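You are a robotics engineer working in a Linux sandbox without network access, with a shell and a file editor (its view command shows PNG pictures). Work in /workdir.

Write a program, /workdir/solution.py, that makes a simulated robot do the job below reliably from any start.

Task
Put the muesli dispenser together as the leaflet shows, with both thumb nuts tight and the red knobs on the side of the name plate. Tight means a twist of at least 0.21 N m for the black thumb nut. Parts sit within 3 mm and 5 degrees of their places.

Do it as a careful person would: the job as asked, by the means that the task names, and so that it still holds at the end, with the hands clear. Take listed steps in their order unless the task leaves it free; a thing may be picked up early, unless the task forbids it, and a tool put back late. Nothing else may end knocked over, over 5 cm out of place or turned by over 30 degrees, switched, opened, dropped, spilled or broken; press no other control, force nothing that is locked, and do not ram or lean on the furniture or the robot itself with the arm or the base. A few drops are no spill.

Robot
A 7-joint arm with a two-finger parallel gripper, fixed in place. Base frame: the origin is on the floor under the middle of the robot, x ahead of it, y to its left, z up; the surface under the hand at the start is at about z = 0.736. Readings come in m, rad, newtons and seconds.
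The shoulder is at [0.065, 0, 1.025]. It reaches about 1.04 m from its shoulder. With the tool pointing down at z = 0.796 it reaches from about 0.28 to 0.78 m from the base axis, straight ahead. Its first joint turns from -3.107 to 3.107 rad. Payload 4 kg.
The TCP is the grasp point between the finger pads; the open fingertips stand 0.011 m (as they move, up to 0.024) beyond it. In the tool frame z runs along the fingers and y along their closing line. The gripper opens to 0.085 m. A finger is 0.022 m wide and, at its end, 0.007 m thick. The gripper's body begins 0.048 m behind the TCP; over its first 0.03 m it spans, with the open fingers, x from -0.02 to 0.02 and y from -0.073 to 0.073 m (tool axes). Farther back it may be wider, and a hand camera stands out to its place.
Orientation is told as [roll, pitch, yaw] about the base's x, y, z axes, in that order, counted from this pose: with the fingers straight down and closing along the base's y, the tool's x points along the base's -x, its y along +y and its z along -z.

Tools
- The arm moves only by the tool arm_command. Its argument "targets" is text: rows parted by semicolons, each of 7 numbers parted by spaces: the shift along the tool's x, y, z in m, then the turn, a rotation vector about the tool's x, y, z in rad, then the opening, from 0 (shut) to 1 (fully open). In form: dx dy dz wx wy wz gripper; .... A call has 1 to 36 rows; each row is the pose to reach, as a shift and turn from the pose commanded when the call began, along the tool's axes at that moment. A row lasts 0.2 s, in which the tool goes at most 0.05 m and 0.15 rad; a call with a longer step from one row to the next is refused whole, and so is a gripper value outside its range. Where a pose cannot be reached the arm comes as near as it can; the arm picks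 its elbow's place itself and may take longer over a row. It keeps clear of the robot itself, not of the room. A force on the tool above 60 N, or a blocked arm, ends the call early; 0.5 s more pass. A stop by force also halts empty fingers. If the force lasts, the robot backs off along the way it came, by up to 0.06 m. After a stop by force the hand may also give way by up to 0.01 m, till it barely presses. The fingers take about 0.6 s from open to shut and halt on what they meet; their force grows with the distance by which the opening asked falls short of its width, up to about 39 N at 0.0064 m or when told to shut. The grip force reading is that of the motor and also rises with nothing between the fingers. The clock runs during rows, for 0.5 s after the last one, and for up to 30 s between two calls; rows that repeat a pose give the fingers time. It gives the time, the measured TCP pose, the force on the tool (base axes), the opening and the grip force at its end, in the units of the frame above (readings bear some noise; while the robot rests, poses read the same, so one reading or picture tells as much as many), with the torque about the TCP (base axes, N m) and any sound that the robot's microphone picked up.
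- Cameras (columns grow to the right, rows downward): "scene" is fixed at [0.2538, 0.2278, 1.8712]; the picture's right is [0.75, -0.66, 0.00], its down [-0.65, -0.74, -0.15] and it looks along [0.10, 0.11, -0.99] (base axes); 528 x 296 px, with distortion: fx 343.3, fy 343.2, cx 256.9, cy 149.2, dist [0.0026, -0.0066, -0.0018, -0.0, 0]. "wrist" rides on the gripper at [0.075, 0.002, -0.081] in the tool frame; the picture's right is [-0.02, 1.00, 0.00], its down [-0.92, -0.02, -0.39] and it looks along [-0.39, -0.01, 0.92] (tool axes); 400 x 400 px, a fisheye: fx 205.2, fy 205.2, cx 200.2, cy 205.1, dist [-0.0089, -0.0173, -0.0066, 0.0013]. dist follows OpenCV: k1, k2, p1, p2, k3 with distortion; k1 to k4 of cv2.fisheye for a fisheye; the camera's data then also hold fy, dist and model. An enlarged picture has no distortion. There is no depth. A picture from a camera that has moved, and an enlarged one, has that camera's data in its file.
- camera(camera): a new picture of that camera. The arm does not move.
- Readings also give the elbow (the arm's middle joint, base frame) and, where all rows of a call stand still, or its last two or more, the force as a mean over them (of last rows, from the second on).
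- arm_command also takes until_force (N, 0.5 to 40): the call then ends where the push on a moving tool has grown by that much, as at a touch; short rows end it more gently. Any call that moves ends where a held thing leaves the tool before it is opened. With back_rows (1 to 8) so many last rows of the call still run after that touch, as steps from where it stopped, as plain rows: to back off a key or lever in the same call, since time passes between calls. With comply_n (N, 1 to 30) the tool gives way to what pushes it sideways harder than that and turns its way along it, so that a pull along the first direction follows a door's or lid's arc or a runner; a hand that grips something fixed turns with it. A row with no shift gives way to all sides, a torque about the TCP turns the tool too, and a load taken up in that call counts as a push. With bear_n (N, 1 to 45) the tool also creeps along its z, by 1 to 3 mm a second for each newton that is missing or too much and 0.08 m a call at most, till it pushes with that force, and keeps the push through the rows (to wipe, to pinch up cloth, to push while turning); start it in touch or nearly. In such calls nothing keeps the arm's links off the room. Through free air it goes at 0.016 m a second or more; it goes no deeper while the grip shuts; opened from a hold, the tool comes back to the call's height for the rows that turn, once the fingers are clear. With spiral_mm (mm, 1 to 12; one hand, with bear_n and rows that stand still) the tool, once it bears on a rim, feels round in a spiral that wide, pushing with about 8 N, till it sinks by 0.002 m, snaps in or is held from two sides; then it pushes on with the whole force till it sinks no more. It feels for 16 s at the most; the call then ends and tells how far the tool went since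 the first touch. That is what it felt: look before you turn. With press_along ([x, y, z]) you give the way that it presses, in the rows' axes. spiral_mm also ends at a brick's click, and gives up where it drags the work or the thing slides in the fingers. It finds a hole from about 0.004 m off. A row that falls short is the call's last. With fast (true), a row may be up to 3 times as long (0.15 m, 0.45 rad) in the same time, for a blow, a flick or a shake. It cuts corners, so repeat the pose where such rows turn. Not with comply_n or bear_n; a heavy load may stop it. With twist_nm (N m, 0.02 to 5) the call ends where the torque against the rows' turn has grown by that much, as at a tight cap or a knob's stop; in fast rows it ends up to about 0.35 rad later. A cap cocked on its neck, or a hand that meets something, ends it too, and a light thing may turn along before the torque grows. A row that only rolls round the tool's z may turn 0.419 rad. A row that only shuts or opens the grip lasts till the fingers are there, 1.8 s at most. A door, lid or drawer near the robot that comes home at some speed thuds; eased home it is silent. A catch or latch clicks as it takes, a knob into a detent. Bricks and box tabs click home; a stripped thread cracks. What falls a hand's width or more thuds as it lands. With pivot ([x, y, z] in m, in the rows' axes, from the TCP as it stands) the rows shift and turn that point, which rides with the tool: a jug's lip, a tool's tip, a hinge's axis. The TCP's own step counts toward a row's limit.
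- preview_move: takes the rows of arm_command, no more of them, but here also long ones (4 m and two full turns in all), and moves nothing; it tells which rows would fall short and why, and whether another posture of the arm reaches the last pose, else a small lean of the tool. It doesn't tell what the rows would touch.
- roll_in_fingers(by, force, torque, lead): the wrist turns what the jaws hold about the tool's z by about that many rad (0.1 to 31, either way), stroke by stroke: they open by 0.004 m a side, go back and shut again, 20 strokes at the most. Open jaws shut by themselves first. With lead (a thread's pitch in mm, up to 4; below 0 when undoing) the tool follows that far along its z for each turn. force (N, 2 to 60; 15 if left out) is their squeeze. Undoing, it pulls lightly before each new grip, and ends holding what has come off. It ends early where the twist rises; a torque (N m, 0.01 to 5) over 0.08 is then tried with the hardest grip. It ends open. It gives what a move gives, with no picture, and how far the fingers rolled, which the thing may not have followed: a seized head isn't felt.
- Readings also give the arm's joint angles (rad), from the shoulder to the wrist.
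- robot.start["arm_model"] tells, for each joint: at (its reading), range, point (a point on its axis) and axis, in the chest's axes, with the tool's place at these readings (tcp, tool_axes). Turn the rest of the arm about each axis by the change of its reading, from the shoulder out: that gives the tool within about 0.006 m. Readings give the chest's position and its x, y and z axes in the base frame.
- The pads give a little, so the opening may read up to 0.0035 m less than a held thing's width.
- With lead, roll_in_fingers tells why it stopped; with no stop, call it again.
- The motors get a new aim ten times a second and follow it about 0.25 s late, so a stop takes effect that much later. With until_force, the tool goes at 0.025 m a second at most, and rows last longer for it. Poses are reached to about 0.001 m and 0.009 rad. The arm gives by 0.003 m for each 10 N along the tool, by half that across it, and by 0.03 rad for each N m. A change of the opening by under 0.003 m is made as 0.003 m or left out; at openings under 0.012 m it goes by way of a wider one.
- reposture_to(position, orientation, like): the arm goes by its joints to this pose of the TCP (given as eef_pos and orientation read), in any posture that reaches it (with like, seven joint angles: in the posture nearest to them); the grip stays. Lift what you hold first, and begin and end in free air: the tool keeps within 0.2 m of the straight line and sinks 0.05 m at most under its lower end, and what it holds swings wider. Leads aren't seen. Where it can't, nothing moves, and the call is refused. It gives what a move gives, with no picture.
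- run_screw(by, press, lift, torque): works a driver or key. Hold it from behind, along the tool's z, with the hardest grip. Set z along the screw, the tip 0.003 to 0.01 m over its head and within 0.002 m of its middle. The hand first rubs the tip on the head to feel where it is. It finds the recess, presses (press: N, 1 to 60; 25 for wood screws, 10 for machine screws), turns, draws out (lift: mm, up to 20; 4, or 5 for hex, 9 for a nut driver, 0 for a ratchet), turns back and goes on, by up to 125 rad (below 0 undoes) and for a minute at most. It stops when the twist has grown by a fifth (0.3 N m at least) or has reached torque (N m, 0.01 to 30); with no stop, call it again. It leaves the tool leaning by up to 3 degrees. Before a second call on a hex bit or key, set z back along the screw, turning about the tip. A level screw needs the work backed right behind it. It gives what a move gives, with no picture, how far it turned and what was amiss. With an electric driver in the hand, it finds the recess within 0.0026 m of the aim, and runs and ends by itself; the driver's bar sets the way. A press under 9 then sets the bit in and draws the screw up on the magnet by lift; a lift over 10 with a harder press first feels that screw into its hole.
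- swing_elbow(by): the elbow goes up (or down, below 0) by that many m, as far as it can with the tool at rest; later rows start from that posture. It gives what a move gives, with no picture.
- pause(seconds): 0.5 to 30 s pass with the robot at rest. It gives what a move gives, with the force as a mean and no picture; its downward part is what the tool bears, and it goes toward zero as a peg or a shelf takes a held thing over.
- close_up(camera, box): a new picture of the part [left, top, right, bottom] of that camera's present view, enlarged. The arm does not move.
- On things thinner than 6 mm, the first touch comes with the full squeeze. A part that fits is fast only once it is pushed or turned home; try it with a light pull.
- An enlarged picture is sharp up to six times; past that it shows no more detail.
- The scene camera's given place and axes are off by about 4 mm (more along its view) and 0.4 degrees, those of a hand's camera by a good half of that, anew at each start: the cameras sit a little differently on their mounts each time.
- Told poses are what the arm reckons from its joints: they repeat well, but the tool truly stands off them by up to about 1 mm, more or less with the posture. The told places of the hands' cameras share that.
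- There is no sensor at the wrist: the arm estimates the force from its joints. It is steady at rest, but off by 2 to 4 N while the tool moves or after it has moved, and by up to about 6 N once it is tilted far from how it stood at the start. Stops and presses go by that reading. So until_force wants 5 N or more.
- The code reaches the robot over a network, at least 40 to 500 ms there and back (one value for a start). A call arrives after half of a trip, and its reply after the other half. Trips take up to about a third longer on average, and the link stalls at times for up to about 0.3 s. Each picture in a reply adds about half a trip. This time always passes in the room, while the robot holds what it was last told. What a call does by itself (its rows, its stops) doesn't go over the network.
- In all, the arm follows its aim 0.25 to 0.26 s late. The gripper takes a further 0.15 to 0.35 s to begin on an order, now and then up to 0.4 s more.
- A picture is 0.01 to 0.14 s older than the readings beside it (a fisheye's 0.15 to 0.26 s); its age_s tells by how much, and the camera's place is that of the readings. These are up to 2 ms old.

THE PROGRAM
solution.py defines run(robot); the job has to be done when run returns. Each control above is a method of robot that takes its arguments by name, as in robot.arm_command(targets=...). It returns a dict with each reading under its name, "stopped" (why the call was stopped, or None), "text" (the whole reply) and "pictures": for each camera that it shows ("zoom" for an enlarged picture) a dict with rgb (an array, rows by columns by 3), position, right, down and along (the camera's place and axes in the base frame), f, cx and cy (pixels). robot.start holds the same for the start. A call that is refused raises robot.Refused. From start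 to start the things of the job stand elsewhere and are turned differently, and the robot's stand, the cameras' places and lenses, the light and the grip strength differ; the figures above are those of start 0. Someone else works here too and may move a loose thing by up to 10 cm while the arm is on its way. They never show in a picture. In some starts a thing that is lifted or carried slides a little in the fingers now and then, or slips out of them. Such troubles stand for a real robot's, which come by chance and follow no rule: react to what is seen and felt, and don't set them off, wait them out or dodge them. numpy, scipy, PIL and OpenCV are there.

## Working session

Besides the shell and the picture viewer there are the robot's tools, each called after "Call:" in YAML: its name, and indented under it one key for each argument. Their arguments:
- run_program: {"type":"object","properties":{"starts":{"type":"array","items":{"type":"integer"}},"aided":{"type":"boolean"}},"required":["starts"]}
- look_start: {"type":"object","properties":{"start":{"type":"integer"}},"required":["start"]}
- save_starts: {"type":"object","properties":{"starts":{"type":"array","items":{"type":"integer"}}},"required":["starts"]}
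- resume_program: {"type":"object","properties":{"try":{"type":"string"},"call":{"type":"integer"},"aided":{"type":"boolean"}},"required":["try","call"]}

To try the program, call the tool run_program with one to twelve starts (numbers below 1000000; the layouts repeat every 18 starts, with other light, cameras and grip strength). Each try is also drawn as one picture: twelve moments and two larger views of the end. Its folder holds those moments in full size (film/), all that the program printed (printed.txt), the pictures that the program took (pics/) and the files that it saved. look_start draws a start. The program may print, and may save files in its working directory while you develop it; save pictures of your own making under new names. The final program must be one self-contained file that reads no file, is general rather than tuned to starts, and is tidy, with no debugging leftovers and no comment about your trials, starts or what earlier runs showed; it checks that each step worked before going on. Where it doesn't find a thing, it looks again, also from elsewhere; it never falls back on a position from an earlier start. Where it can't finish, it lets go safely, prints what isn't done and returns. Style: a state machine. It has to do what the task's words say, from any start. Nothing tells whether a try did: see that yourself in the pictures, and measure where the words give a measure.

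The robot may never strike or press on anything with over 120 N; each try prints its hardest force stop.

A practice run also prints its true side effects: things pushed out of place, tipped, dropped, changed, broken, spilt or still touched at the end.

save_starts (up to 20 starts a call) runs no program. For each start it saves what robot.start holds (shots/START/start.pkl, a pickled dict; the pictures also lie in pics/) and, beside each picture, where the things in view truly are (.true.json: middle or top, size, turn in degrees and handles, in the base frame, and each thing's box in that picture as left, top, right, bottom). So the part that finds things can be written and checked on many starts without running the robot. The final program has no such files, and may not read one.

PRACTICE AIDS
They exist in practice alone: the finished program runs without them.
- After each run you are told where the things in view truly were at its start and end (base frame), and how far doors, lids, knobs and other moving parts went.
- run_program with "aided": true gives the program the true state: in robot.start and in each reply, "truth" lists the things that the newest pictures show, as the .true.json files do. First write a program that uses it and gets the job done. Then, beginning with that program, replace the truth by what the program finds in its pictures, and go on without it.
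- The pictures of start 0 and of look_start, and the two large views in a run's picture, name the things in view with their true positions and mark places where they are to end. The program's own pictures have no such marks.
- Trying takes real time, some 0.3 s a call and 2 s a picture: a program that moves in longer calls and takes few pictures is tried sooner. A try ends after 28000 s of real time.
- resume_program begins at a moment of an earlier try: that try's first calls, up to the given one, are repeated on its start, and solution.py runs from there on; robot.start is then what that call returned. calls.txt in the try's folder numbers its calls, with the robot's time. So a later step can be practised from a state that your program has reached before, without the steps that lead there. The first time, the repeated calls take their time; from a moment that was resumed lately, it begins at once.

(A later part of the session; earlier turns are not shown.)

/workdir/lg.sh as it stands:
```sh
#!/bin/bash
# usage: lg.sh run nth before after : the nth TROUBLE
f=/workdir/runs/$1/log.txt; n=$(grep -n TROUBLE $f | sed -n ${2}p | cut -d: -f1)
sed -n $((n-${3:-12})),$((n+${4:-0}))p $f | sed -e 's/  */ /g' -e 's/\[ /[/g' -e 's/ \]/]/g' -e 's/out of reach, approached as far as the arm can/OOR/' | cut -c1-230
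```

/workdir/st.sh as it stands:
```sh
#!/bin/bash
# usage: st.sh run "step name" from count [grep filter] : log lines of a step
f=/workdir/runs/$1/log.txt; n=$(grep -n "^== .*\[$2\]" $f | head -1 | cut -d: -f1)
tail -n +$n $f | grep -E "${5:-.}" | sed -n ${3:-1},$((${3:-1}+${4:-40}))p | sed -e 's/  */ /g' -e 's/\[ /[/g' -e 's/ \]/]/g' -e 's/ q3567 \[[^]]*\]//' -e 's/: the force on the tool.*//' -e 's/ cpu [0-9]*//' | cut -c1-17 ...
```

Call:
run_program:
  starts: [131,133,135,136,137,138,139,140,141,142,143]
  aided: true

```text
start 131: the program ran to its end; ended at 1302 s after 680 calls; force stops 0; side effects: none; picture: runs/018_start131/film.png
truly, at the start (base frame, m): muesli dispenser base middle [0.512, 0.026, 0.809], turned -86.0 degrees; crumb pan middle [0.276, 0.331, 0.747], turned 105.0 degrees; wire grate middle [0.412, -0.406, 0.754], turned 95.0 degrees; dispenser deck middle [0.359, -0.002, 0.743], turned -79.0 degrees; portion chute middle [0.544, 0.361, 0.781], turned 154.0 degrees; paddle wheel middle [0.4, 0.402, 0.756], turned 168.0 degrees; muesli hopper middle [0.678, 0.42, 0.803], turned -132.0 degrees; muesli hopper lid middle [0.43, 0.265, 0.756], turned -78.0 degrees; portion chute middle [0.658, -0.053, 0.781], turned -176.0 degrees; paddle wheel middle [0.518, -0.382, 0.756], turned 0.0 degrees; muesli hopper middle [0.655, -0.364, 0.803], turned 16.0 degrees; muesli hopper lid middle [0.586, -0.227, 0.756], turned -71.0 degrees; black thumb nut middle [0.6, 0.182, 0.746], turned 9.0 degrees; black thumb nut middle [0.723, -0.223, 0.746], turned -176.0 degrees; muesli dispenser leaflet middle [0.814, 0.078, 0.882], turned -79.0 degrees
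truly, at the end (base frame, m): muesli dispenser base middle [0.512, 0.026, 0.809], turned -86.0 degrees; crumb pan middle [0.512, 0.025, 0.76], turned -86.0 degrees; wire grate middle [0.513, 0.025, 0.771], turned 95.0 degrees; dispenser deck middle [0.512, 0.026, 0.867], turned -86.0 degrees; portion chute middle [0.508, 0.081, 0.888], turned 94.0 degrees; paddle wheel middle [0.502, -0.031, 0.896], turned -86.0 degrees; muesli hopper middle [0.515, -0.03, 0.984], turned 1.0 degrees; muesli hopper lid middle [0.516, -0.03, 1.059], turned -133.0 degrees; portion chute middle [0.516, -0.029, 0.888], turned -86.0 degrees; paddle wheel middle [0.495, 0.08, 0.896], turned -86.0 degrees; muesli hopper middle [0.51, 0.081, 0.984], turned 94.0 degrees; muesli hopper lid middle [0.51, 0.081, 1.059], turned -51.0 degrees; black thumb nut middle [0.502, 0.154, 0.879], turned 172.0 degrees; black thumb nut middle [0.521, -0.102, 0.879], turned -32.0 degrees
lift: stopped in row 7: the held thing left the tool; the commanded pose is now the measured one
bring: stopped in row 31: the held thing left the tool; the commanded pose is now the measured one
bring: stopped in row 20: the held thing left the tool; the commanded pose is now the measured one
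The dispenser is put together.

start 133: the program ran to its end; ended at 1699 s after 869 calls; force stops 0; side effects: none; picture: runs/018_start133/film.png
truly, at the start (base frame, m): muesli dispenser base middle [0.475, -0.234, 0.801], turned 80.0 degrees; crumb pan middle [0.347, 0.096, 0.741], turned -100.0 degrees; wire grate middle [0.275, -0.458, 0.748], turned -89.0 degrees; dispenser deck middle [0.321, -0.196, 0.738], turned -100.0 degrees; portion chute middle [0.67, -0.033, 0.775], turned -22.0 degrees; paddle wheel middle [0.477, 0.206, 0.75], turned 75.0 degrees; muesli hopper middle [0.743, 0.065, 0.796], turned 45.0 degrees; muesli hopper lid middle [0.554, 0.06, 0.75], turned -102.0 degrees; portion chute middle [0.579, -0.47, 0.775], turned 179.0 degrees; paddle wheel middle [0.359, -0.649, 0.75], turned 3.0 degrees; muesli hopper middle [0.539, -0.636, 0.796], turned 131.0 degrees; muesli hopper lid middle [0.422, -0.482, 0.75], turned -102.0 degrees; black thumb nut middle [0.716, 0.178, 0.74], turned 178.0 degrees; black thumb nut middle [0.68, -0.526, 0.74], turned 173.0 degrees
truly, at the end (base frame, m): muesli dispenser base middle [0.477, -0.233, 0.801], turned 80.0 degrees; crumb pan middle [0.477, -0.233, 0.754], turned -100.0 degrees; wire grate middle [0.477, -0.232, 0.764], turned -100.0 degrees; dispenser deck middle [0.477, -0.233, 0.858], turned -100.0 degrees; portion chute middle [0.487, -0.18, 0.878], turned -100.0 degrees; muesli hopper middle [0.468, -0.287, 0.972], turned 23.0 degrees; muesli hopper lid middle [0.486, -0.181, 1.044], turned -140.0 degrees; portion chute middle [0.468, -0.286, 0.878], turned -100.0 degrees; paddle wheel middle [0.499, -0.182, 0.886], turned 80.0 degrees; muesli hopper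 middle [0.486, -0.18, 0.972], turned 132.0 degrees; muesli hopper lid middle [0.468, -0.287, 1.044], turned -92.0 degrees; black thumb nut middle [0.456, -0.356, 0.87], turned -21.0 degrees; black thumb nut middle [0.497, -0.11, 0.87], turned -127.0 degrees
align: the base is not where it was
approach: the pan is not where it was
retry: the part does not go home
The dispenser is put together.

start 135: the program ran to its end; ended at 1245 s after 588 calls; force stops 0; side effects: none; picture: runs/018_start135/film.png
truly, at the start (base frame, m): muesli dispenser base middle [0.551, 0.161, 0.814], turned -74.0 degrees; crumb pan middle [0.311, 0.406, 0.75], turned -79.0 degrees; wire grate middle [0.499, -0.266, 0.756], turned 150.0 degrees; dispenser deck middle [0.375, 0.012, 0.746], turned 109.0 degrees; portion chute middle [0.692, 0.159, 0.785], turned 39.0 degrees; paddle wheel middle [0.478, 0.545, 0.759], turned -80.0 degrees; muesli hopper middle [0.62, 0.495, 0.808], turned 138.0 degrees; muesli hopper lid middle [0.484, 0.38, 0.758], turned -74.0 degrees; portion chute middle [0.681, -0.082, 0.785], turned -76.0 degrees; paddle wheel middle [0.669, -0.331, 0.759], turned -176.0 degrees; muesli hopper middle [0.79, -0.195, 0.808], turned 138.0 degrees; muesli hopper lid middle [0.561, -0.073, 0.758], turned -71.0 degrees; black thumb nut middle [0.327, 0.634, 0.749], turned -59.0 degrees; muesli dispenser leaflet middle [0.849, 0.201, 0.884], turned -80.0 degrees
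truly, at the end (base frame, m): muesli dispenser base middle [0.551, 0.16, 0.814], turned -74.0 degrees; crumb pan middle [0.55, 0.16, 0.763], turned -74.0 degrees; wire grate middle [0.551, 0.16, 0.774], turned 106.0 degrees; dispenser deck middle [0.55, 0.16, 0.874], turned 106.0 degrees; portion chute middle [0.566, 0.105, 0.896], turned 106.0 degrees; paddle wheel middle [0.522, 0.211, 0.905], turned -74.0 degrees; muesli hopper middle [0.535, 0.215, 0.996], turned 95.0 degrees; muesli hopper lid middle [0.567, 0.105, 1.073], turned -117.0 degrees; portion chute middle [0.535, 0.214, 0.896], turned -74.0 degrees; paddle wheel middle [0.554, 0.102, 0.904], turned -74.0 degrees; muesli hopper middle [0.567, 0.105, 0.996], turned -158.0 degrees; muesli hopper lid middle [0.535, 0.215, 1.073], turned -61.0 degrees; black thumb nut middle [0.513, 0.288, 0.887], turned -110.0 degrees; black thumb nut middle [0.588, 0.033, 0.887], turned 108.0 degrees
lift: stopped in row 6: the held thing left the tool; the commanded pose is now the measured one
The dispenser is put together.

start 136: the program ran to its end; ended at 1326 s after 638 calls; force stops 0; side effects: none; picture: runs/018_start136/film.png
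truly, at the start (base frame, m): muesli dispenser base middle [0.593, 0.107, 0.82], turned -78.0 degrees; crumb pan middle [0.388, 0.394, 0.757], turned -91.0 degrees; wire grate middle [0.474, -0.24, 0.764], turned 98.0 degrees; dispenser deck middle [0.446, 0.041, 0.753], turned -95.0 degrees; portion chute middle [0.725, 0.164, 0.792], turned -79.0 degrees; paddle wheel middle [0.396, 0.606, 0.766], turned 135.0 degrees; muesli hopper middle [0.618, 0.558, 0.814], turned 93.0 degrees; muesli hopper lid middle [0.62, 0.414, 0.766], turned -122.0 degrees; portion chute middle [0.743, -0.101, 0.792], turned 70.0 degrees; paddle wheel middle [0.647, -0.259, 0.766], turned 122.0 degrees; muesli hopper middle [0.802, -0.259, 0.814], turned 26.0 degrees; muesli hopper lid middle [0.629, -0.118, 0.766], turned -97.0 degrees; black thumb nut middle [0.275, 0.523, 0.756], turned -77.0 degrees; black thumb nut middle [0.694, -0.192, 0.756], turned -136.0 degrees
truly, at the end (base frame, m): muesli dispenser base middle [0.593, 0.107, 0.82], turned -78.0 degrees; crumb pan middle [0.593, 0.107, 0.771], turned 102.0 degrees; wire grate middle [0.593, 0.108, 0.781], turned 102.0 degrees; dispenser deck middle [0.593, 0.106, 0.878], turned -78.0 degrees; portion chute middle [0.581, 0.161, 0.9], turned -78.0 degrees; paddle wheel middle [0.591, 0.05, 0.908], turned -78.0 degrees; muesli hopper middle [0.604, 0.052, 0.998], turned 63.0 degrees; muesli hopper lid middle [0.604, 0.051, 1.073], turned -158.0 degrees; portion chute middle [0.604, 0.052, 0.9], turned 102.0 degrees; paddle wheel middle [0.568, 0.159, 0.908], turned -78.0 degrees; muesli hopper middle [0.582, 0.161, 0.998], turned 66.0 degrees; muesli hopper lid middle [0.582, 0.161, 1.073], turned -69.0 degrees;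 black thumb nut middle [0.567, 0.234, 0.891], turned 117.0 degrees; black thumb nut middle [0.619, -0.02, 0.891], turned 89.0 degrees
bring: stopped in row 12: the held thing left the tool; the commanded pose is now the measured one
The dispenser is put together.

start 137: the program ran to its end; ended at 1509 s after 769 calls; force stops 0; side effects: none; picture: runs/018_start137/film.png
truly, at the start (base frame, m): muesli dispenser base middle [0.575, 0.112, 0.802], turned -62.0 degrees; crumb pan middle [0.304, 0.278, 0.741], turned -65.0 degrees; wire grate middle [0.577, -0.237, 0.748], turned -61.0 degrees; dispenser deck middle [0.46, 0.039, 0.738], turned -67.0 degrees; portion chute middle [0.358, 0.459, 0.775], turned 178.0 degrees; paddle wheel middle [0.489, 0.639, 0.75], turned 17.0 degrees; muesli hopper middle [0.529, 0.444, 0.796], turned 90.0 degrees; muesli hopper lid middle [0.426, 0.306, 0.75], turned -64.0 degrees; portion chute middle [0.694, 0.189, 0.775], turned -81.0 degrees; paddle wheel middle [0.842, -0.184, 0.75], turned 111.0 degrees; muesli hopper middle [0.979, -0.093, 0.796], turned -10.0 degrees; muesli hopper lid middle [0.686, -0.066, 0.75], turned -180.0 degrees; black thumb nut middle [0.304, 0.54, 0.74], turned -55.0 degrees; black thumb nut middle [0.745, -0.217, 0.74], turned -10.0 degrees
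truly, at the end (base frame, m): muesli dispenser base middle [0.573, 0.111, 0.802], turned -62.0 degrees; crumb pan middle [0.573, 0.11, 0.754], turned 117.0 degrees; wire grate middle [0.572, 0.111, 0.765], turned -63.0 degrees; dispenser deck middle [0.574, 0.11, 0.859], turned -62.0 degrees; portion chute middle [0.549, 0.158, 0.879], turned 118.0 degrees; paddle wheel middle [0.588, 0.057, 0.888], turned -62.0 degrees; muesli hopper middle [0.547, 0.158, 0.974], turned 60.0 degrees; muesli hopper lid middle [0.547, 0.157, 1.047], turned -95.0 degrees; portion chute middle [0.599, 0.063, 0.879], turned -62.0 degrees; paddle wheel middle [0.539, 0.153, 0.888], turned 118.0 degrees; muesli hopper middle [0.598, 0.062, 0.974], turned 145.0 degrees; muesli hopper lid middle [0.599, 0.062, 1.047], turned 179.0 degrees; black thumb nut middle [0.515, 0.222, 0.871], turned 46.0 degrees; black thumb nut middle [0.632, -0.001, 0.871], turned 78.0 degrees
grasp: the fingers missed
set_down: stopped in row 16: the held thing left the tool; the commanded pose is now the measured one
lift: stopped in row 6: the held thing left the tool; the commanded pose is now the measured one
The dispenser is put together.

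start 138: the program ran to its end; ended at 1565 s after 732 calls; force stops 0; side effects: none; picture: runs/018_start138/film.png
truly, at the start (base frame, m): muesli dispenser base middle [0.457, 0.333, 0.809], turned -47.0 degrees; crumb pan middle [0.126, 0.493, 0.746], turned -69.0 degrees; wire grate middle [0.472, 0.014, 0.753], turned -53.0 degrees; dispenser deck middle [0.297, 0.257, 0.742], turned -41.0 degrees; portion chute middle [0.283, 0.533, 0.781], turned 26.0 degrees; paddle wheel middle [0.286, 0.618, 0.755], turned 135.0 degrees; muesli hopper middle [0.388, 0.643, 0.803], turned 38.0 degrees; muesli hopper lid middle [0.138, 0.705, 0.755], turned 41.0 degrees; portion chute middle [0.724, 0.207, 0.781], turned -13.0 degrees; paddle wheel middle [0.657, -0.016, 0.755], turned 134.0 degrees; muesli hopper middle [0.79, 0.093, 0.803], turned -153.0 degrees; muesli hopper lid middle [0.608, 0.134, 0.755], turned 0.0 degrees; black thumb nut middle [0.434, 0.729, 0.745], turned 9.0 degrees; black thumb nut middle [0.676, -0.157, 0.745], turned 89.0 degrees
truly, at the end (base frame, m): muesli dispenser base middle [0.457, 0.333, 0.809], turned -47.0 degrees; crumb pan middle [0.458, 0.333, 0.759], turned 133.0 degrees; wire grate middle [0.458, 0.334, 0.77], turned 133.0 degrees; dispenser deck middle [0.457, 0.333, 0.868], turned -47.0 degrees; portion chute middle [0.419, 0.375, 0.89], turned -47.0 degrees; paddle wheel middle [0.353, 0.72, 0.757], turned 58.0 degrees; muesli hopper middle [0.191, 0.43, 0.803], turned -37.0 degrees; muesli hopper lid middle [0.138, 0.705, 0.755], turned 41.0 degrees; portion chute middle [0.496, 0.292, 0.89], turned -47.0 degrees; paddle wheel middle [0.41, 0.367, 0.898], turned 133.0 degrees; muesli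 hopper middle [0.79, 0.093, 0.803], turned -153.0 degrees; muesli hopper lid middle [0.608, 0.134, 0.755], turned 0.0 degrees; black thumb nut middle [0.546, 0.236, 0.881], turned 100.0 degrees; black thumb nut middle [0.368, 0.429, 0.881], turned -83.0 degrees
bring: stopped in row 6: the held thing left the tool; the commanded pose is now the measured one
bring: stopped in row 7: the held thing left the tool; the commanded pose is now the measured one
plan: there is no way to take the right wheel
plan: there is no way to take the right wheel
plan: there is no way to take the right wheel
plan: there is no way to take the right wheel
plan: there is no way to take the right wheel
plan: there is no way to take the right wheel
Not done: right wheel, left hopper, right hopper, left lid, right lid

start 139: the program ran to its end; ended at 1223 s after 617 calls; force stops 0; side effects: none; picture: runs/018_start139/film.png
truly, at the start (base frame, m): muesli dispenser base middle [0.453, -0.241, 0.817], turned -112.0 degrees; crumb pan middle [0.392, 0.118, 0.752], turned -113.0 degrees; wire grate middle [0.218, -0.482, 0.759], turned -108.0 degrees; dispenser deck middle [0.294, -0.186, 0.748], turned -110.0 degrees; portion chute middle [0.645, -0.165, 0.788], turned 43.0 degrees; paddle wheel middle [0.579, 0.187, 0.761], turned 51.0 degrees; muesli hopper middle [0.698, 0.171, 0.811], turned -22.0 degrees; muesli hopper lid middle [0.537, 0.02, 0.761], turned -115.0 degrees; portion chute middle [0.616, -0.258, 0.788], turned -140.0 degrees; paddle wheel middle [0.407, -0.65, 0.761], turned 179.0 degrees; muesli hopper middle [0.529, -0.607, 0.811], turned -137.0 degrees; muesli hopper lid middle [0.375, -0.456, 0.761], turned -123.0 degrees; black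 thumb nut middle [0.501, 0.261, 0.751], turned -103.0 degrees; black thumb nut middle [0.317, -0.7, 0.751], turned -129.0 degrees
truly, at the end (base frame, m): muesli dispenser base middle [0.453, -0.241, 0.817], turned -112.0 degrees; crumb pan middle [0.453, -0.241, 0.766], turned 68.0 degrees; wire grate middle [0.454, -0.24, 0.777], turned -112.0 degrees; dispenser deck middle [0.453, -0.24, 0.877], turned -113.0 degrees; portion chute middle [0.432, -0.293, 0.899], turned 67.0 degrees; paddle wheel middle [0.419, -0.288, 0.908], turned -113.0 degrees; muesli hopper middle [0.476, -0.186, 1.0], turned -59.0 degrees; muesli hopper lid middle [0.476, -0.186, 1.078], turned -132.0 degrees; portion chute middle [0.476, -0.187, 0.899], turned -113.0 degrees; paddle wheel middle [0.463, -0.181, 0.908], turned -113.0 degrees; muesli hopper middle [0.432, -0.293, 1.0], turned -112.0 degrees; muesli hopper lid middle [0.432, -0.294, 1.078], turned -101.0 degrees; black thumb nut middle [0.504, -0.117, 0.89], turned 7.0 degrees; black thumb nut middle [0.402, -0.365, 0.89], turned 68.0 degrees
The dispenser is put together.

start 140: the program ran to its end; ended at 1136 s after 598 calls; force stops 0; side effects: none; picture: runs/018_start140/film.png
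truly, at the start (base frame, m): muesli dispenser base middle [0.487, 0.348, 0.806], turned -47.0 degrees; crumb pan middle [0.138, 0.412, 0.745], turned 132.0 degrees; wire grate middle [0.529, -0.007, 0.751], turned -48.0 degrees; dispenser deck middle [0.349, 0.213, 0.741], turned -52.0 degrees; portion chute middle [0.177, 0.647, 0.778], turned 111.0 degrees; paddle wheel middle [0.214, 0.56, 0.753], turned -62.0 degrees; muesli hopper middle [0.398, 0.737, 0.8], turned -102.0 degrees; muesli hopper lid middle [0.296, 0.475, 0.753], turned -38.0 degrees; portion chute middle [0.72, 0.277, 0.778], turned -81.0 degrees; paddle wheel middle [0.747, 0.02, 0.753], turned 105.0 degrees; muesli hopper middle [0.852, 0.214, 0.8], turned 58.0 degrees; muesli hopper lid middle [0.641, 0.187, 0.753], turned -157.0 degrees; black thumb nut middle [0.529, 0.534, 0.744], turned 156.0 degrees; black thumb nut middle [0.624, 0.029, 0.744], turned 164.0 degrees
truly, at the end (base frame, m): muesli dispenser base middle [0.487, 0.348, 0.806], turned -47.0 degrees; crumb pan middle [0.487, 0.348, 0.758], turned -47.0 degrees; wire grate middle [0.487, 0.349, 0.768], turned 133.0 degrees; dispenser deck middle [0.487, 0.348, 0.863], turned -47.0 degrees; portion chute middle [0.45, 0.388, 0.883], turned 133.0 degrees; paddle wheel middle [0.441, 0.379, 0.892], turned -47.0 degrees; muesli hopper middle [0.451, 0.388, 0.979], turned -102.0 degrees; muesli hopper lid middle [0.45, 0.389, 1.052], turned -55.0 degrees; portion chute middle [0.524, 0.309, 0.883], turned -47.0 degrees; paddle wheel middle [0.515, 0.301, 0.892], turned -47.0 degrees; muesli hopper middle [0.525, 0.308, 0.979], turned 75.0 degrees; muesli hopper lid middle [0.525, 0.309, 1.052], turned -127.0 degrees;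 black thumb nut middle [0.574, 0.255, 0.875], turned -20.0 degrees; black thumb nut middle [0.4, 0.44, 0.875], turned 78.0 degrees
The dispenser is put together.

start 141: the program ran to its end; ended at 1176 s after 630 calls; force stops 0; side effects: none; picture: runs/018_start141/film.png
truly, at the start (base frame, m): muesli dispenser base middle [0.38, 0.429, 0.807], turned -36.0 degrees; crumb pan middle [0.007, 0.512, 0.747], turned -44.0 degrees; wire grate middle [0.591, 0.033, 0.754], turned 131.0 degrees; dispenser deck middle [0.255, 0.287, 0.743], turned 137.0 degrees; portion chute middle [0.363, 0.636, 0.781], turned 85.0 degrees; paddle wheel middle [-0.111, 0.678, 0.756], turned -4.0 degrees; muesli hopper middle [0.127, 0.805, 0.802], turned 122.0 degrees; muesli hopper lid middle [0.178, 0.626, 0.755], turned -144.0 degrees; portion chute middle [0.468, 0.505, 0.781], turned -39.0 degrees; paddle wheel middle [0.739, 0.136, 0.756], turned -127.0 degrees; muesli hopper middle [0.726, 0.354, 0.802], turned -23.0 degrees; muesli hopper lid middle [0.498, 0.201, 0.755], turned -65.0 degrees; black thumb nut middle [0.092, 0.645, 0.746], turned 125.0 degrees; black thumb nut middle [0.408, 0.147, 0.746], turned 48.0 degrees
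truly, at the end (base frame, m): muesli dispenser base middle [0.375, 0.428, 0.807], turned -36.0 degrees; crumb pan middle [0.375, 0.428, 0.76], turned -36.0 degrees; wire grate middle [0.377, 0.428, 0.77], turned 145.0 degrees; dispenser deck middle [0.375, 0.428, 0.864], turned 145.0 degrees; portion chute middle [0.419, 0.397, 0.884], turned 145.0 degrees; paddle wheel middle [0.324, 0.448, 0.893], turned -35.0 degrees; muesli hopper middle [0.42, 0.396, 0.979], turned 105.0 degrees; muesli hopper lid middle [0.421, 0.395, 1.051], turned -177.0 degrees; portion chute middle [0.332, 0.458, 0.884], turned -35.0 degrees; paddle wheel middle [0.412, 0.386, 0.893], turned -35.0 degrees; muesli hopper middle [0.332, 0.458, 0.979], turned -13.0 degrees; muesli hopper lid middle [0.333, 0.458, 1.051], turned -39.0 degrees; black thumb nut middle [0.273, 0.501, 0.876], turned -55.0 degrees; black thumb nut middle [0.477, 0.355, 0.876], turned -55.0 degrees
grasp: the fingers missed
The dispenser is put together.

start 142: the program ran to its end; ended at 1204 s after 648 calls; force stops 0; side effects: none; picture: runs/018_start142/film.png
truly, at the start (base frame, m): muesli dispenser base middle [0.375, 0.383, 0.801], turned -43.0 degrees; crumb pan middle [0.067, 0.449, 0.741], turned 155.0 degrees; wire grate middle [0.569, 0.036, 0.747], turned -40.0 degrees; dispenser deck middle [0.28, 0.273, 0.737], turned -39.0 degrees; portion chute middle [-0.055, 0.564, 0.774], turned 28.0 degrees; paddle wheel middle [0.315, 0.666, 0.75], turned 87.0 degrees; muesli hopper middle [0.196, 0.737, 0.795], turned 19.0 degrees; muesli hopper lid middle [0.235, 0.546, 0.749], turned -28.0 degrees; portion chute middle [0.5, 0.502, 0.774], turned -137.0 degrees; paddle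 wheel middle [0.845, 0.191, 0.75], turned 49.0 degrees; muesli hopper middle [0.721, 0.088, 0.795], turned -144.0 degrees; muesli hopper lid middle [0.557, 0.197, 0.749], turned -57.0 degrees; black thumb nut middle [0.138, 0.627, 0.74], turned 52.0 degrees; black thumb nut middle [0.434, 0.108, 0.74], turned -85.0 degrees
truly, at the end (base frame, m): muesli dispenser base middle [0.374, 0.382, 0.801], turned -43.0 degrees; crumb pan middle [0.374, 0.382, 0.754], turned 138.0 degrees; wire grate middle [0.374, 0.382, 0.764], turned -42.0 degrees; dispenser deck middle [0.374, 0.382, 0.857], turned -42.0 degrees; portion chute middle [0.334, 0.418, 0.877], turned -42.0 degrees; paddle wheel middle [0.326, 0.409, 0.886], turned -42.0 degrees; muesli hopper middle [0.414, 0.346, 0.972], turned 8.0 degrees; muesli hopper lid middle [0.334, 0.419, 1.044], turned -40.0 degrees; portion chute middle [0.413, 0.346, 0.877], turned 137.0 degrees; paddle wheel middle [0.406, 0.336, 0.886], turned -43.0 degrees; muesli hopper middle [0.334, 0.419, 0.972], turned -78.0 degrees; muesli hopper lid middle [0.414, 0.346, 1.044], turned -38.0 degrees; black thumb nut middle [0.282, 0.466, 0.869], turned 108.0 degrees; black thumb nut middle [0.466, 0.298, 0.869], turned 38.0 degrees
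The dispenser is put together.

start 143: the program ran to its end; ended at 1492 s after 627 calls; force stops 0; side effects: none; picture: runs/018_start143/film.png
truly, at the start (base frame, m): muesli dispenser base middle [0.496, 0.062, 0.818], turned -79.0 degrees; crumb pan middle [0.271, 0.315, 0.756], turned -79.0 degrees; wire grate middle [0.394, -0.295, 0.763], turned 99.0 degrees; dispenser deck middle [0.355, -0.009, 0.752], turned -92.0 degrees; portion chute middle [0.605, 0.225, 0.791], turned -11.0 degrees; paddle wheel middle [0.387, 0.477, 0.765], turned 66.0 degrees; muesli hopper middle [0.574, 0.474, 0.812], turned -90.0 degrees; muesli hopper lid middle [0.406, 0.317, 0.765], turned -85.0 degrees; portion chute middle [0.668, -0.095, 0.791], turned 76.0 degrees; paddle wheel middle [0.574, -0.318, 0.765], turned 35.0 degrees; muesli hopper middle [0.68, -0.195, 0.812], turned 24.0 degrees; muesli hopper lid middle [0.526, -0.162, 0.765], turned 178.0 degrees; black thumb nut middle [0.305, 0.499, 0.755], turned 73.0 degrees; black thumb nut middle [0.617, -0.389, 0.755], turned -119.0 degrees; muesli dispenser leaflet middle [0.805, 0.123, 0.891], turned -81.0 degrees
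truly, at the end (base frame, m): muesli dispenser base middle [0.496, 0.062, 0.818], turned -79.0 degrees; crumb pan middle [0.496, 0.061, 0.77], turned 101.0 degrees; wire grate middle [0.496, 0.061, 0.78], turned 102.0 degrees; dispenser deck middle [0.495, 0.061, 0.876], turned -79.0 degrees; portion chute middle [0.485, 0.115, 0.897], turned -79.0 degrees; paddle wheel middle [0.472, 0.112, 0.906], turned -79.0 degrees; muesli hopper middle [0.507, 0.007, 0.995], turned -78.0 degrees; muesli hopper lid middle [0.486, 0.114, 1.069], turned -115.0 degrees; portion chute middle [0.507, 0.007, 0.897], turned -79.0 degrees; paddle wheel middle [0.494, 0.005, 0.906], turned -79.0 degrees; muesli hopper middle [0.485, 0.114, 0.995], turned 52.0 degrees; muesli hopper lid middle [0.508, 0.007, 1.069], turned -153.0 degrees; black thumb nut middle [0.521, -0.065, 0.889], turned -23.0 degrees; black thumb nut middle [0.47, 0.188, 0.889], turned -148.0 degrees
The dispenser is put together.
```

```bash
cd /workdir; grep -E "TROUBLE|NEWPLACE|found wheel|grip " runs/018_start138/log.txt | sed -e 's/  */ /g' | cut -c1-200 | tail -40; cat dev/top.py
```

```text
## NEWPLACE pan [453. 335. 916.] yaw 134.0 tilt 0 call 59
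 grip grate cost 0.00 w 2.9 polar [ -5. 478. 776. -30. 33. -137.] 
## NEWPLACE grate [472. 232. 948.] yaw 97.0 tilt 16 call 101
 grip deck cost 0.00 w 66.4 polar [ 47. 350. 756. 0. 0. 2.] 
 grip nut cost 0.00 w 26.2 polar [-14. 636. 764. 0. 0. 13.] 
## NEWPLACE nut [369. 430. 914.] yaw 148.0 tilt 1 call 174
## NEWPLACE nut [368. 429. 889.] yaw 74.0 tilt 0 call 185
 grip nut cost 0.00 w 26.2 polar [ 54. 529. 907. 0. 0. -2.] 
## NEWPLACE nut [368. 429. 881.] yaw -83.0 tilt 0 call 255
 grip hopper cost 0.00 w 2.9 polar [ 63. 676. 868. 0. -0. 87.] ASIDE
 grip nut cost 0.00 w 26.2 polar [ 63. 814. 766. -2. -20. -5.] 
## NEWPLACE nut [546. 238. 921.] yaw -32.0 tilt 1 call 295
## NEWPLACE nut [547. 237. 889.] yaw -105.0 tilt 0 call 309
 grip nut cost 0.00 w 26.2 polar [ 26. 542. 907. 0. -0. 2.] 
## NEWPLACE nut [546. 236. 881.] yaw 100.0 tilt 0 call 379
 grip chute cost 0.00 w 56.3 polar [ 67. 579. 821. 0. 0. 48.] 
 grip chute cost 0.00 w 56.3 polar [ 17. 696. 821. 0. 0. 59.] 
## NEWPLACE chute [495. 291. 947.] yaw -47.0 tilt 0 call 422
 grip wheel cost 0.00 w 7.8 polar [ 1. 626. 770. 0. 0. -137.] 
!! TROUBLE bring left wheel stopped in row 6: the held thing left the tool; the commanded pose is now the measured one
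## NEWPLACE wheel [672. 79. 755.] yaw -57.0 tilt 180 call 450
 found wheel [673.5 80.3 754.7] lean 0 share 0.94 cpu 1
 grip wheel cost 0.10 w 7.8 polar [ 68. 695. 770. 0. -0. 156.] 
!! TROUBLE bring left wheel stopped in row 7: the held thing left the tool; the commanded pose is now the measured one
## NEWPLACE wheel [353. 720. 757.] yaw 58.0 tilt 90 call 472
 found wheel [353.8 722.7 754.6] lean 60 share 0.64 cpu 23
 grip wheel cost 1.00 w 42.7 polar [ 7. 606. 782. 0. 0. -64.] ASIDE
 grip wheel cost 0.00 w 7.8 polar [ -5. 545. 772. -4. -9. -25.] 
## NEWPLACE wheel [410. 366. 980.] yaw 133.0 tilt 180 call 538
!! TROUBLE plan right wheel there is no way to take the right wheel
 found wheel [355.5 721.4 754.7] lean 60 share 0.43 cpu 21
!! TROUBLE plan right wheel there is no way to take the right wheel
 found wheel [354.4 722. 754.6] lean 60 share 0.31 cpu 21
!! TROUBLE plan right wheel there is no way to take the right wheel
 found wheel [354.4 721.8 754.7] lean 60 share 0.15 cpu 20
!! TROUBLE plan right wheel there is no way to take the right wheel
 found wheel [355.6 721.4 754.7] lean 60 share -0.06 cpu 20
!! TROUBLE plan right wheel there is no way to take the right wheel
 found wheel [361.3 716.5 754.7] lean 0 share 0.50 cpu 20
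!! TROUBLE plan right wheel there is no way to take the right wheel
from rp import *
def top(room,extra=(),k=520):
    im=np.full((760,600,3),255,'u1'); px=lambda p:np.column_stack([(p[:,0]+0.1)*k,380-(p[:,1]-room.stand.position[1]*0.8)*k]).astype('i4')
    for r in (0.33,0.72,0.9): cv2.circle(im,tuple(int(x) for x in px(SHOULDER[None])[0]),int(r*k),(220,220,220),1)
    cv2.polylines(im,[px(room.known_top)],True,(0,200,200))
    for b in room.bodies()+list(extra):
        cv2.polylines(im,[cv2.convexHull(px(b.corners()))],True,(0,0,255) if b in extra else (0,0,0)); cv2.putText(im,b.kind[:3],tuple(int(x) for x in px(b.centre[None])[0]-(10,-3)),0,0.4,(200,0,0))
    return im
if __name__=='__main__':
    cv2.imwrite('/workdir/tmp/m.png',np.hstack([top(job_at(n,'pan').room) for n in sys.argv[1:]]))
```

View /workdir/runs/018_start138/film.png

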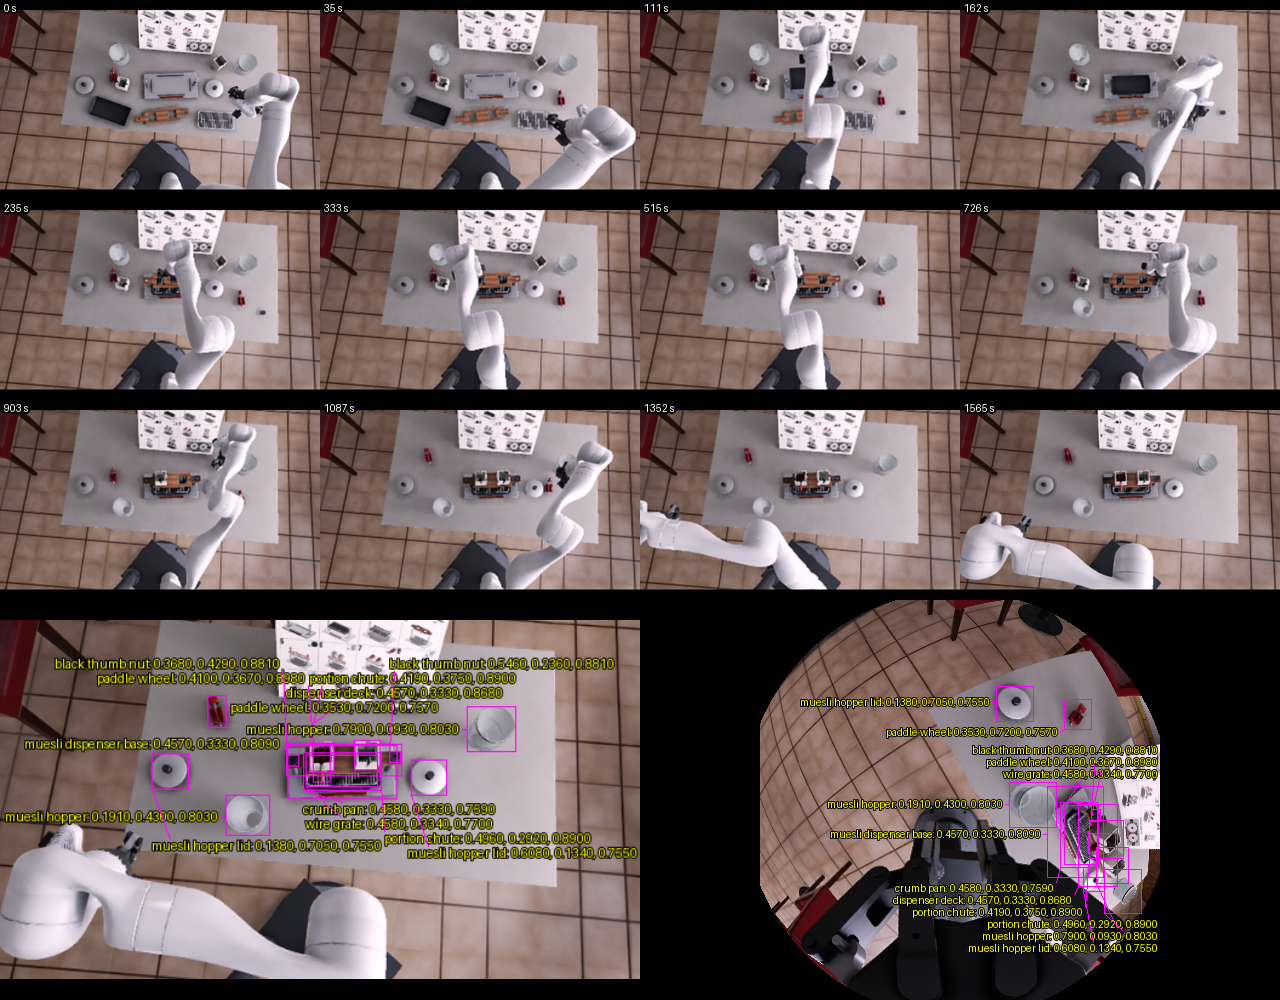

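```bash
cd /workdir && ./lg.sh 018_start133 1 22 40 | cut -c1-170; grep -c . runs/018_start133/log.txt; grep -n TROUBLE runs/018_start133/log.txt
```

```text
== grasp [pan] call 52 cpu 21
## NEWPLACE pan [437. 79. 741.] yaw -99.0 tilt 0 call 53
 c53 t108 arm_ 10 [395.4 86.8 762.1] F [-2. 0. 1.] Tz 0.15 w20.1 g0 q3567 [-0.4 0.6 0.4 0.5] 
## NEWPLACE pan [444. 77. 741.] yaw -100.0 tilt 0 call 54
 c54 t110 arm_ [395.5 86.8 762.3] F [-1. -0. 1.] Tz 0.02 w2.7 g18 q3567 [-0.4 0.6 0.4 0.5] 
== lift [pan] call 54 cpu 21
 c55 t112 arm_ [395.5 86.5 822.5] F [-0. 2. -0.] Tz 0.05 w2.7 g18 q3567 [-0.6 0.5 0.6 0.6] 
 fit_load2 pan 0.51/129 moved [-9.1 -3. 2.5] [-2.3 -6.5 0.4] true [-98.5 28.3 3.3] tilt 1/7.2 yaw 0.6 
== bring [pan] call 58 cpu 23
## NEWPLACE pan [388. -184. 927.] yaw 102.0 tilt 6 call 59
 c59 t123 arm_ [437.6 -173.5 945.5] F [-2. 1. 0.] Tz 0.09 w2.7 g18 q3567 [0. 0.1 1. -1.1] 
 c60 t127 arm_ [426.6 -212.5 816.4] F [-0. -1. 1.] Tz 0.14 w2.7 g18 q3567 [0.1 0.1 0.7 -1.4] 
== align [pan] call 60 cpu 23
 fit_load3 pan 0.31/138 moved [-6.5 1.7 -0.3] [1.3 2.6 -0.9] true [95.7 -35.6 -0.1] tilt 7/2.8 yaw -1.1 
 fit_stand4 base 0.57/201 moved [2.5 1.8 -0.] [0. 0. -0.] true [-0.6 2.5 0.8] tilt 0/0.0 yaw -0.0 
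 OFF [-8.7 0.3 42.6] [1.2 2.5 -1.1] SLID
 c64 t133 arm_ [427.2 -205.8 790.5] F [-1. 1. 0.] Tz 0.17 w2.7 g18 q3567 [0.1 0. 0.6 -1.3] 
 fit_load5 pan 0.63/133 moved [-2.5 0.6 -2.5] [1.3 0.4 -0.1] true [95.2 -36.5 -15.5] tilt 4/1.7 yaw -1.2 
 fit_stand6 base 0.65/255 moved [0.2 0.2 0.1] [0. 0. 0.2] true [0.6 -0.1 0.9] tilt 0/0.0 yaw 0.2 
 OFF [0. 2.5 -0.] [1.6 0.4 -0.4] SLID
 c68 t139 arm_ [427.9 -206.7 806.] F [-1. 0. 2.] Tz 0.04 w2.7 g19 q3567 [0. 0.1 0.6 -1.3] 
 fit_load7 pan 0.59/133 moved [1.7 -0.1 -0.2] [-0.1 0.2 0.1] true [95.8 -34.4 -23.2] tilt 4/0.2 yaw -0.8 
!! TROUBLE align pan the base is not where it was
== recover [pan] call 71 cpu 31
 c72 t147 arm_ 12 [427.9 -206.3 866.4] F [1. -2. 0.] Tz 0.07 w2.7 g18 q3567 [0. 0.1 0.8 -1.3] 
== set_down [pan] call 72 cpu 31
 c73 t155 arm_ [403.8 49. 960.9] F [-1. 0. -1.] Tz -0.07 w2.7 g18 q3567 [-0.7 0.1 1. 0.9] 
 c74 t158 arm_ [394.3 69.3 816.9] F [-1. -0. 1.] Tz 0.00 w2.7 g18 q3567 [-0.6 0.4 0.5 0.8] 
 fit_load8 pan 0.58/166 moved [1.3 -3.8 0.8] [-3.5 -1.6 1.1] true [-98.9 33.6 -23.2] tilt 3/3.7 yaw 1.0 
 c78 t163 arm_ 8 [394. 68.1 792.8] F [-0. -1. 1.] Tz 0.10 w2.7 g18 q3567 [-0.4 0.5 0.3 0.7] 
 c79 t165 arm_ 8 [394.3 68.2 787.9] F [0. 0. 2.] Tz 0.23 w2.7 g19 q3567 [-0.4 0.5 0.3 0.7] 
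 c80 t166 arm_ [394.4 68.2 788.1] F [0. 0. 2.] Tz 0.23 w20.1 g0 q3567 [-0.4 0.5 0.3 0.7] 
 c81 t169 arm_ [391.1 64.3 838.2] F [-0. -1. 2.] Tz -0.05 w20.1 g0 q3567 [-0.6 0.4 0.5 0.8] 
== choose [pan] call 81 cpu 33
== look_about [pan] call 81 cpu 33
 c82 t174 arm_ [367.9 -281.3 1123.7] F [0. -0. 1.] Tz 0.14 w20.1 g0 q3567 [-0.2 0. 1.2 -0.] 
 c84 t177 arm_ [476.2 -234.2 1123.3] F [-1. 0. 0.] Tz 0.19 w20.1 g0 q3567 [-0.4 0.1 1.3 -0.1] 
 c86 t179 arm_ [459.5 -116.4 1123.1] F [-1. -1. 1.] Tz 0.10 w20.1 g0 q3567 [-0.5 0. 1.2 -0.] 
== review [pan] call 87 cpu 33
== find_parts [pan] call 87 cpu 33
== choose [pan] call 87 cpu 33
== plan [pan] call 87 cpu 33
== approach [pan] call 87 cpu 33
 grip pan cost 0.00 w 2.4 polar [14. 347. 763. 0. -0. -114.] 
 c88 t185 arm_ [395.6 87.5 913.8] F [-0. -1. 1.] Tz 0.19 w20.1 g0 q3567 [-0.5 0.2 0.9 -2.2] 
 c89 t186 arm_ [395.7 87.6 913.8] F [-0. -2. 1.] Tz 0.20 w20.1 g0 q3567 [-0.5 0.2 0.9 -2.2] 
 fit_part9 pan 0.21/250 moved [0.7 3.3 0.] [0. 0. -0.3] true [-92.9 33. 0.2] tilt 0/0.0 yaw -0.2 
!! TROUBLE approach pan the pan is not where it was
== recover [pan] call 92 cpu 34
 c93 t191 arm_ 15 [396. 87.6 973.9] F [-1. -1. 1.] Tz 0.02 w20.1 g0 q3567 [-0.5 0.1 1.1 -2.1] 
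== look_about [pan] call 93 cpu 34
 c94 t196 arm_ [476.7 -18.7 1123.1] F [-0. 0. 2.] Tz 0.09 w20.1 g0 q3567 [-0.5 0.1 1.2 -0.] 
 c96 t198 arm_ [455.6 132. 1123.4] F [-1. 1. 0.] Tz 0.05 w20.1 g0 q3567 [-0.7 0.1 1.2 -0.1] 
 c98 t201 arm_ [382.9 263.4 1122.8] F [-1. -0. 0.] Tz 0.04 w20.1 g0 q3567 [-0.9 0.1 1.2 -0.1] 
== review [pan] call 99 cpu 34
== find_parts [pan] call 99 cpu 34
== survey [pan] call 99 cpu 64
 c100 t234 arm_ [565.2 324.3 1122.8] F [-2. 0. 1.] Tz 0.00 w20.1 g0 q3567 [-0.7 0.5 1.5 -0.2] 
 c103 t238 arm_ [649.7 110.8 1122.1] F [-2. 0. 0.] Tz 0.18 w20.1 g0 q3567 [-0.7 0.4 1.4 -0.2] 
 c106 t241 arm_ [648.8 -117. 1123.6] F [-2. 1. 1.] Tz 0.19 w20.1 g0 q3567 [-0.6 0.3 1.4 -0.2] 
 c109 t245 arm_ [561.6 -329.5 1123.4] F [0. 1. 1.] Tz -0.09 w20.1 g0 q3567 [-0.5 0.3 1.4 -0.2] 
 c112 t248 arm_ [401.5 -494.7 1124.2] F [-1. 2. 1.] Tz 0.28 w20.1 g0 q3567 [-0.4 0.2 1.4 -0.1] 
 c115 t252 arm_ [191.4 -585.1 1123.9] F [-2. 0. 2.] Tz 0.23 w20.1 g0 q3567 [-0.3 0.2 1.4 -0.1] 
1100
70:!! TROUBLE align pan the base is not where it was
95:!! TROUBLE approach pan the pan is not where it was
618:!! TROUBLE retry right nut the part does not go home
```

```bash
cd /workdir && ./st.sh 018_start133 "right nut" 1 200 "grip |fit_|OFF|==|TROUBLE|NEWPLACE" | grep -v "^== \(retry\|align\)" | head -90
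```

```text
== choose [right nut] call 338
== plan [right nut] call 338
== approach [right nut] call 338
 grip chute cost 0.00 w 53.6 polar [-42. 701. 815. 0. -0. -49.] ASIDE
 fit_part65 chute 0.93/446 moved [-0.1 0.7 0.] [-0. 0. 0.1] true [-0.4 -0.3 -0.3] tilt 0/0.0 yaw -0.1 
 fit_part66 chute 0.94/1016 moved [0.1 0.1 0.] [-0. -0. 0.1] true [-0.2 -0.2 -0.2] tilt 0/0.0 yaw 0.0 
== grasp [right nut] call 345
== lift [right nut] call 347
 fit_load67 chute 0.90/578 moved [0.7 -0.1 -0.1] [-0. -0.2 0.] true [0.4 0.3 0.8] tilt 1/0.6 yaw 0.0 
== set_down [right nut] call 350
 fit_load68 chute 0.87/578 moved [0.7 0.2 -0.1] [0. -0.3 0.1] true [-0. -0.4 0.6] tilt 0/0.2 yaw 0.2 
== choose [right nut] call 358
== plan [right nut] call 358
== approach [right nut] call 358
 grip nut cost 0.00 w 24.9 polar [-41. 803. 760. 28. -35. 38.] 
 fit_part69 nut 0.96/282 moved [-0.8 -1. -0.] [0. -0. 0.6] true [-0.6 -0.4 0.5] tilt 0/0.0 yaw 14.9 
 fit_part70 nut 0.97/548 moved [-0. -0.1 -0.1] [0. -0. 0.] true [-0.7 -0.4 0.5] tilt 0/0.0 yaw 14.9 
== grasp [right nut] call 365
== lift [right nut] call 367
 fit_load71 nut 0.97/195 moved [-0.5 1.1 -0.7] [1. -0.1 -0.1] true [-1. -0.2 -0.7] tilt 1/0.8 yaw -10.4 
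== bring [right nut] call 370
## NEWPLACE nut [498. -112. 909.] yaw 60.0 tilt 1 call 371
 fit_load72 nut 0.95/198 moved [-0.5 1. -0.3] [1. -0.1 -0.1] true [0.8 0.7 0.7] tilt 1/0.4 yaw -10.3 
 fit_stand73 base 0.93/428 moved [0.3 -0.2 0.1] [0. 0. -0.2] true [1. 0.1 0.9] tilt 0/0.0 yaw -0.2 
 OFF [-0.9 -0.1 39.1] [-0.4 0.1 -0.1] 
 fit_load74 nut 0.96/196 moved [-0.5 1.1 -0.4] [1. -0.1 -0.2] true [0.2 0.9 0.1] tilt 1/0.3 yaw -10.4 
 fit_stand75 base 0.92/344 moved [0.5 -0.2 0.1] [-0. 0. -0.2] true [1. 0.3 0.9] tilt 0/0.0 yaw -0.2 
 OFF [-0.3 0. 11.5] [-0. -0.3 -0.2] 
== start_thread [right nut] call 376
 fit_load76 nut 0.95/195 moved [-0.5 1. -0.5] [0.9 -0.1 -0.2] true [0.4 0.4 0.3] tilt 0/0.1 yaw -9.2 
 fit_stand77 base 0.85/351 moved [0.5 -0.2 0.] [-0. 0. -0.2] true [1. 0.3 0.9] tilt 0/0.0 yaw -0.2 
 OFF [-0.8 2.8 15.7] [-0.1 -0.1 0.] 
 fit_load78 nut 0.95/195 moved [-0.5 0.9 -0.4] [0.7 -0.1 -0.2] true [0.5 0.6 0.9] tilt 0/0.4 yaw -9.2 
 fit_stand79 base 0.84/407 moved [0.2 -0.7 0.] [-0. 0. -0.1] true [1.5 -0.1 0.9] tilt 0/0.0 yaw -0.2 
 OFF [0.1 -0.7 11.3] [-0.3 -0.1 -0.] 
 fit_load80 nut 0.96/195 moved [-0.5 1. -0.5] [0.8 -0.1 -0.1] true [0.7 -0. 0.9] tilt 0/0.3 yaw -9.2 
 fit_stand81 base 0.86/425 moved [0.2 -0.7 -0.] [-0. 0. -0.1] true [1.5 -0.2 0.8] tilt 0/0.0 yaw -0.2 
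 OFF [-0.2 -0.1 11.3] [0.2 0.3 0.] 
== start_thread [right nut] call 389
 fit_load82 nut 0.95/192 moved [-0.5 1.1 -0.4] [0.8 -0.1 -0.1] true [1.2 0.7 0.7] tilt 0/0.8 yaw -8.7 
 fit_stand83 base 0.85/414 moved [0.5 -0.3 -0.1] [-0. 0. -0.2] true [1.1 0.2 0.8] tilt 0/0.0 yaw -0.2 
 OFF [-1.7 -3.5 15.3] [-0.6 -0.5 -0.5] 
 fit_load84 nut 0.93/195 moved [-0.4 1.1 -0.4] [0.8 -0.1 -0.2] true [0.3 0.6 0.3] tilt 0/0.1 yaw -9.2 
 fit_stand85 base 0.82/369 moved [0.7 -0.6 0.1] [-0. 0. -0.1] true [1.4 0.4 0.9] tilt 0/0.0 yaw -0.1 
 OFF [0.6 0.5 11.8] [0.1 0. -0.1] 
 fit_load86 nut 0.94/194 moved [-0.5 1.1 -0.5] [0.8 -0.1 -0.1] true [0.9 0.3 0.9] tilt 0/0.1 yaw -9.2 
 fit_stand87 base 0.86/349 moved [0.7 -0.8 0.1] [-0. 0. -0.1] true [1.6 0.3 0.9] tilt 0/0.0 yaw -0.2 
 OFF [-0.7 -0.5 11.3] [0.1 0. -0.] 
== start_thread [right nut] call 402
 fit_load88 nut 0.96/192 moved [-0.4 0.3 -1.5] [0.5 -0.1 -0.1] true [0.5 0.2 1.4] tilt 0/0.7 yaw -7.2 
 fit_stand89 base 0.90/381 moved [0.2 -0.9 0.1] [-0. 0. -0.1] true [0.6 -0.2 1.] tilt 0/0.0 yaw -0.2 
 OFF [0.5 2.3 16.8] [-0.7 -0.3 -0.] 
 fit_load90 nut 0.94/195 moved [-0.4 0.3 -1.5] [0.4 -0.1 -0.1] true [1.1 0.4 0.6] tilt 0/0.4 yaw -7.2 
 fit_stand91 base 0.87/361 moved [0.3 -1.2 -0.] [-0. 0. -0.2] true [1. -0.1 0.8] tilt 0/0.0 yaw -0.2 
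 OFF [-0.3 0.1 11.] [-0.4 0.1 0.] 
== start_thread [right nut] call 412
 fit_load92 nut 0.94/190 moved [-0.4 0.4 -1.5] [0.5 -0.1 -0.1] true [0.8 0.6 0.7] tilt 1/0.2 yaw -7.3 
 fit_stand93 base 0.89/425 moved [0.5 -0.9 0.1] [-0. 0. -0.2] true [0.7 0.1 0.9] tilt 0/0.0 yaw -0.2 
 OFF [2.1 -1.2 16.1] [-0. 0.2 -0.1] 
 fit_load94 nut 0.95/192 moved [-0.4 0.4 -1.6] [0.6 -0.1 -0.1] true [0.9 0.8 1.1] tilt 1/0.2 yaw -7.3 
 fit_stand95 base 0.91/345 moved [0.4 -1. -0.] [-0. 0. -0.2] true [0.8 -0. 0.8] tilt 0/0.0 yaw -0.2 
 OFF [-0.3 0.1 11.6] [0.1 0.2 -0.1] 
== start_thread [right nut] call 422
 fit_load96 nut 0.94/192 moved [-0.4 0.4 -1.6] [0.6 -0.1 -0.1] true [0.5 1. 1.1] tilt 0/0.3 yaw -7.3 
 fit_stand97 base 0.88/347 moved [0.5 -0.6 -0.] [-0. 0. -0.3] true [0.4 0.1 0.8] tilt 0/0.0 yaw -0.3 
 OFF [-2.3 0. 17.6] [-0.3 -0.1 -0.] 
 fit_load98 nut 0.97/192 moved [-0.4 0.4 -1.6] [0.5 -0. -0.1] true [0.9 0.4 1.2] tilt 0/0.4 yaw -7.3 
 fit_stand99 base 0.89/358 moved [0.5 -0.8 0.1] [-0. 0. -0.2] true [0.6 0.1 0.9] tilt 0/0.0 yaw -0.3 
 OFF [-0.5 -0.1 11.6] [-0.4 -0.1 -0.] 
== start_thread [right nut] call 432
 fit_load100 nut 0.94/191 moved [-0.4 -0.1 -1.6] [0.4 -0.1 -0.1] true [0.8 1. 1.4] tilt 0/0.4 yaw -7.1 
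 fit_stand101 base 0.88/364 moved [0.4 -0.6 0.1] [-0. 0. -0.3] true [0.4 0. 1.] tilt 0/0.0 yaw -0.3 
 OFF [3.7 1.9 15.7] [-0.3 -0.3 0.2] 
 fit_load102 nut 0.94/192 moved [-0.3 -0. -1.8] [0.4 -0.1 -0.1] true [1.2 0.1 0.4] tilt 0/0.4 yaw -7.1 
 fit_stand103 base 0.90/346 moved [0.3 -1.1 -0.1] [-0. 0. -0.2] true [0.9 -0.1 0.8] tilt 0/0.0 yaw -0.3 
 OFF [-0. -0.1 11.9] [-0.3 -0.3 0.2] 
== start_thread [right nut] call 442
 fit_load104 nut 0.93/191 moved [-0.4 0.5 -2.] [0.6 -0. -0.1] true [1.1 0.3 0.9] tilt 0/0.2 yaw -7.5 
 fit_stand105 base 0.80/346 moved [1.4 -1.3 -0.] [0. 0. -0.1] true [0.2 -0.1 0.8] tilt 0/0.0 yaw -0.1 
 OFF [-2.4 2.2 16.4] [0.1 -0.2 -0.4] 
 fit_load106 nut 0.91/192 moved [-0.4 0.5 -2.] [0.4 -0. -0.1] true [1. 0.9 1.] tilt 1/0.4 yaw -7.0 
 fit_stand107 base 0.74/417 moved [1.2 -1.6 0.] [0. 0. 0.1] true [0.5 -0.3 0.9] tilt 0/0.0 yaw 0.0 
 OFF [0.1 -0.2 11.4] [-0.4 0.1 -0.] 
== start_thread [right nut] call 453
 fit_load108 nut 0.94/190 moved [-0.4 0.6 -1.9] [0.9 -0.1 -0.1] true [0.9 1.9 1.2] tilt 12/0.6 yaw -7.1 
 fit_stand109 base 0.81/426 moved [1.6 -1.3 0.1] [0. -0. 0.1] true [0.3 0.1 0.9] tilt 0/0.0 yaw 0.1 
 OFF [-1.3 -1.6 17.6] [0.6 -0.2 -0.2] 
 fit_load110 nut 0.96/192 moved [-0.4 0.6 -2.] [0.9 -0.1 -0.1] true [1.2 1.4 0.5] tilt 12/0.3 yaw -7.1 
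 fit_stand111 base 0.78/390 moved [-0. -0.1 0.2] [0. 0. 0.] true [0.4 0. 1.] tilt 0/0.0 yaw 0.1 
 OFF [-0.1 1. 10.8] [0.2 0.2 -0.2] 
```

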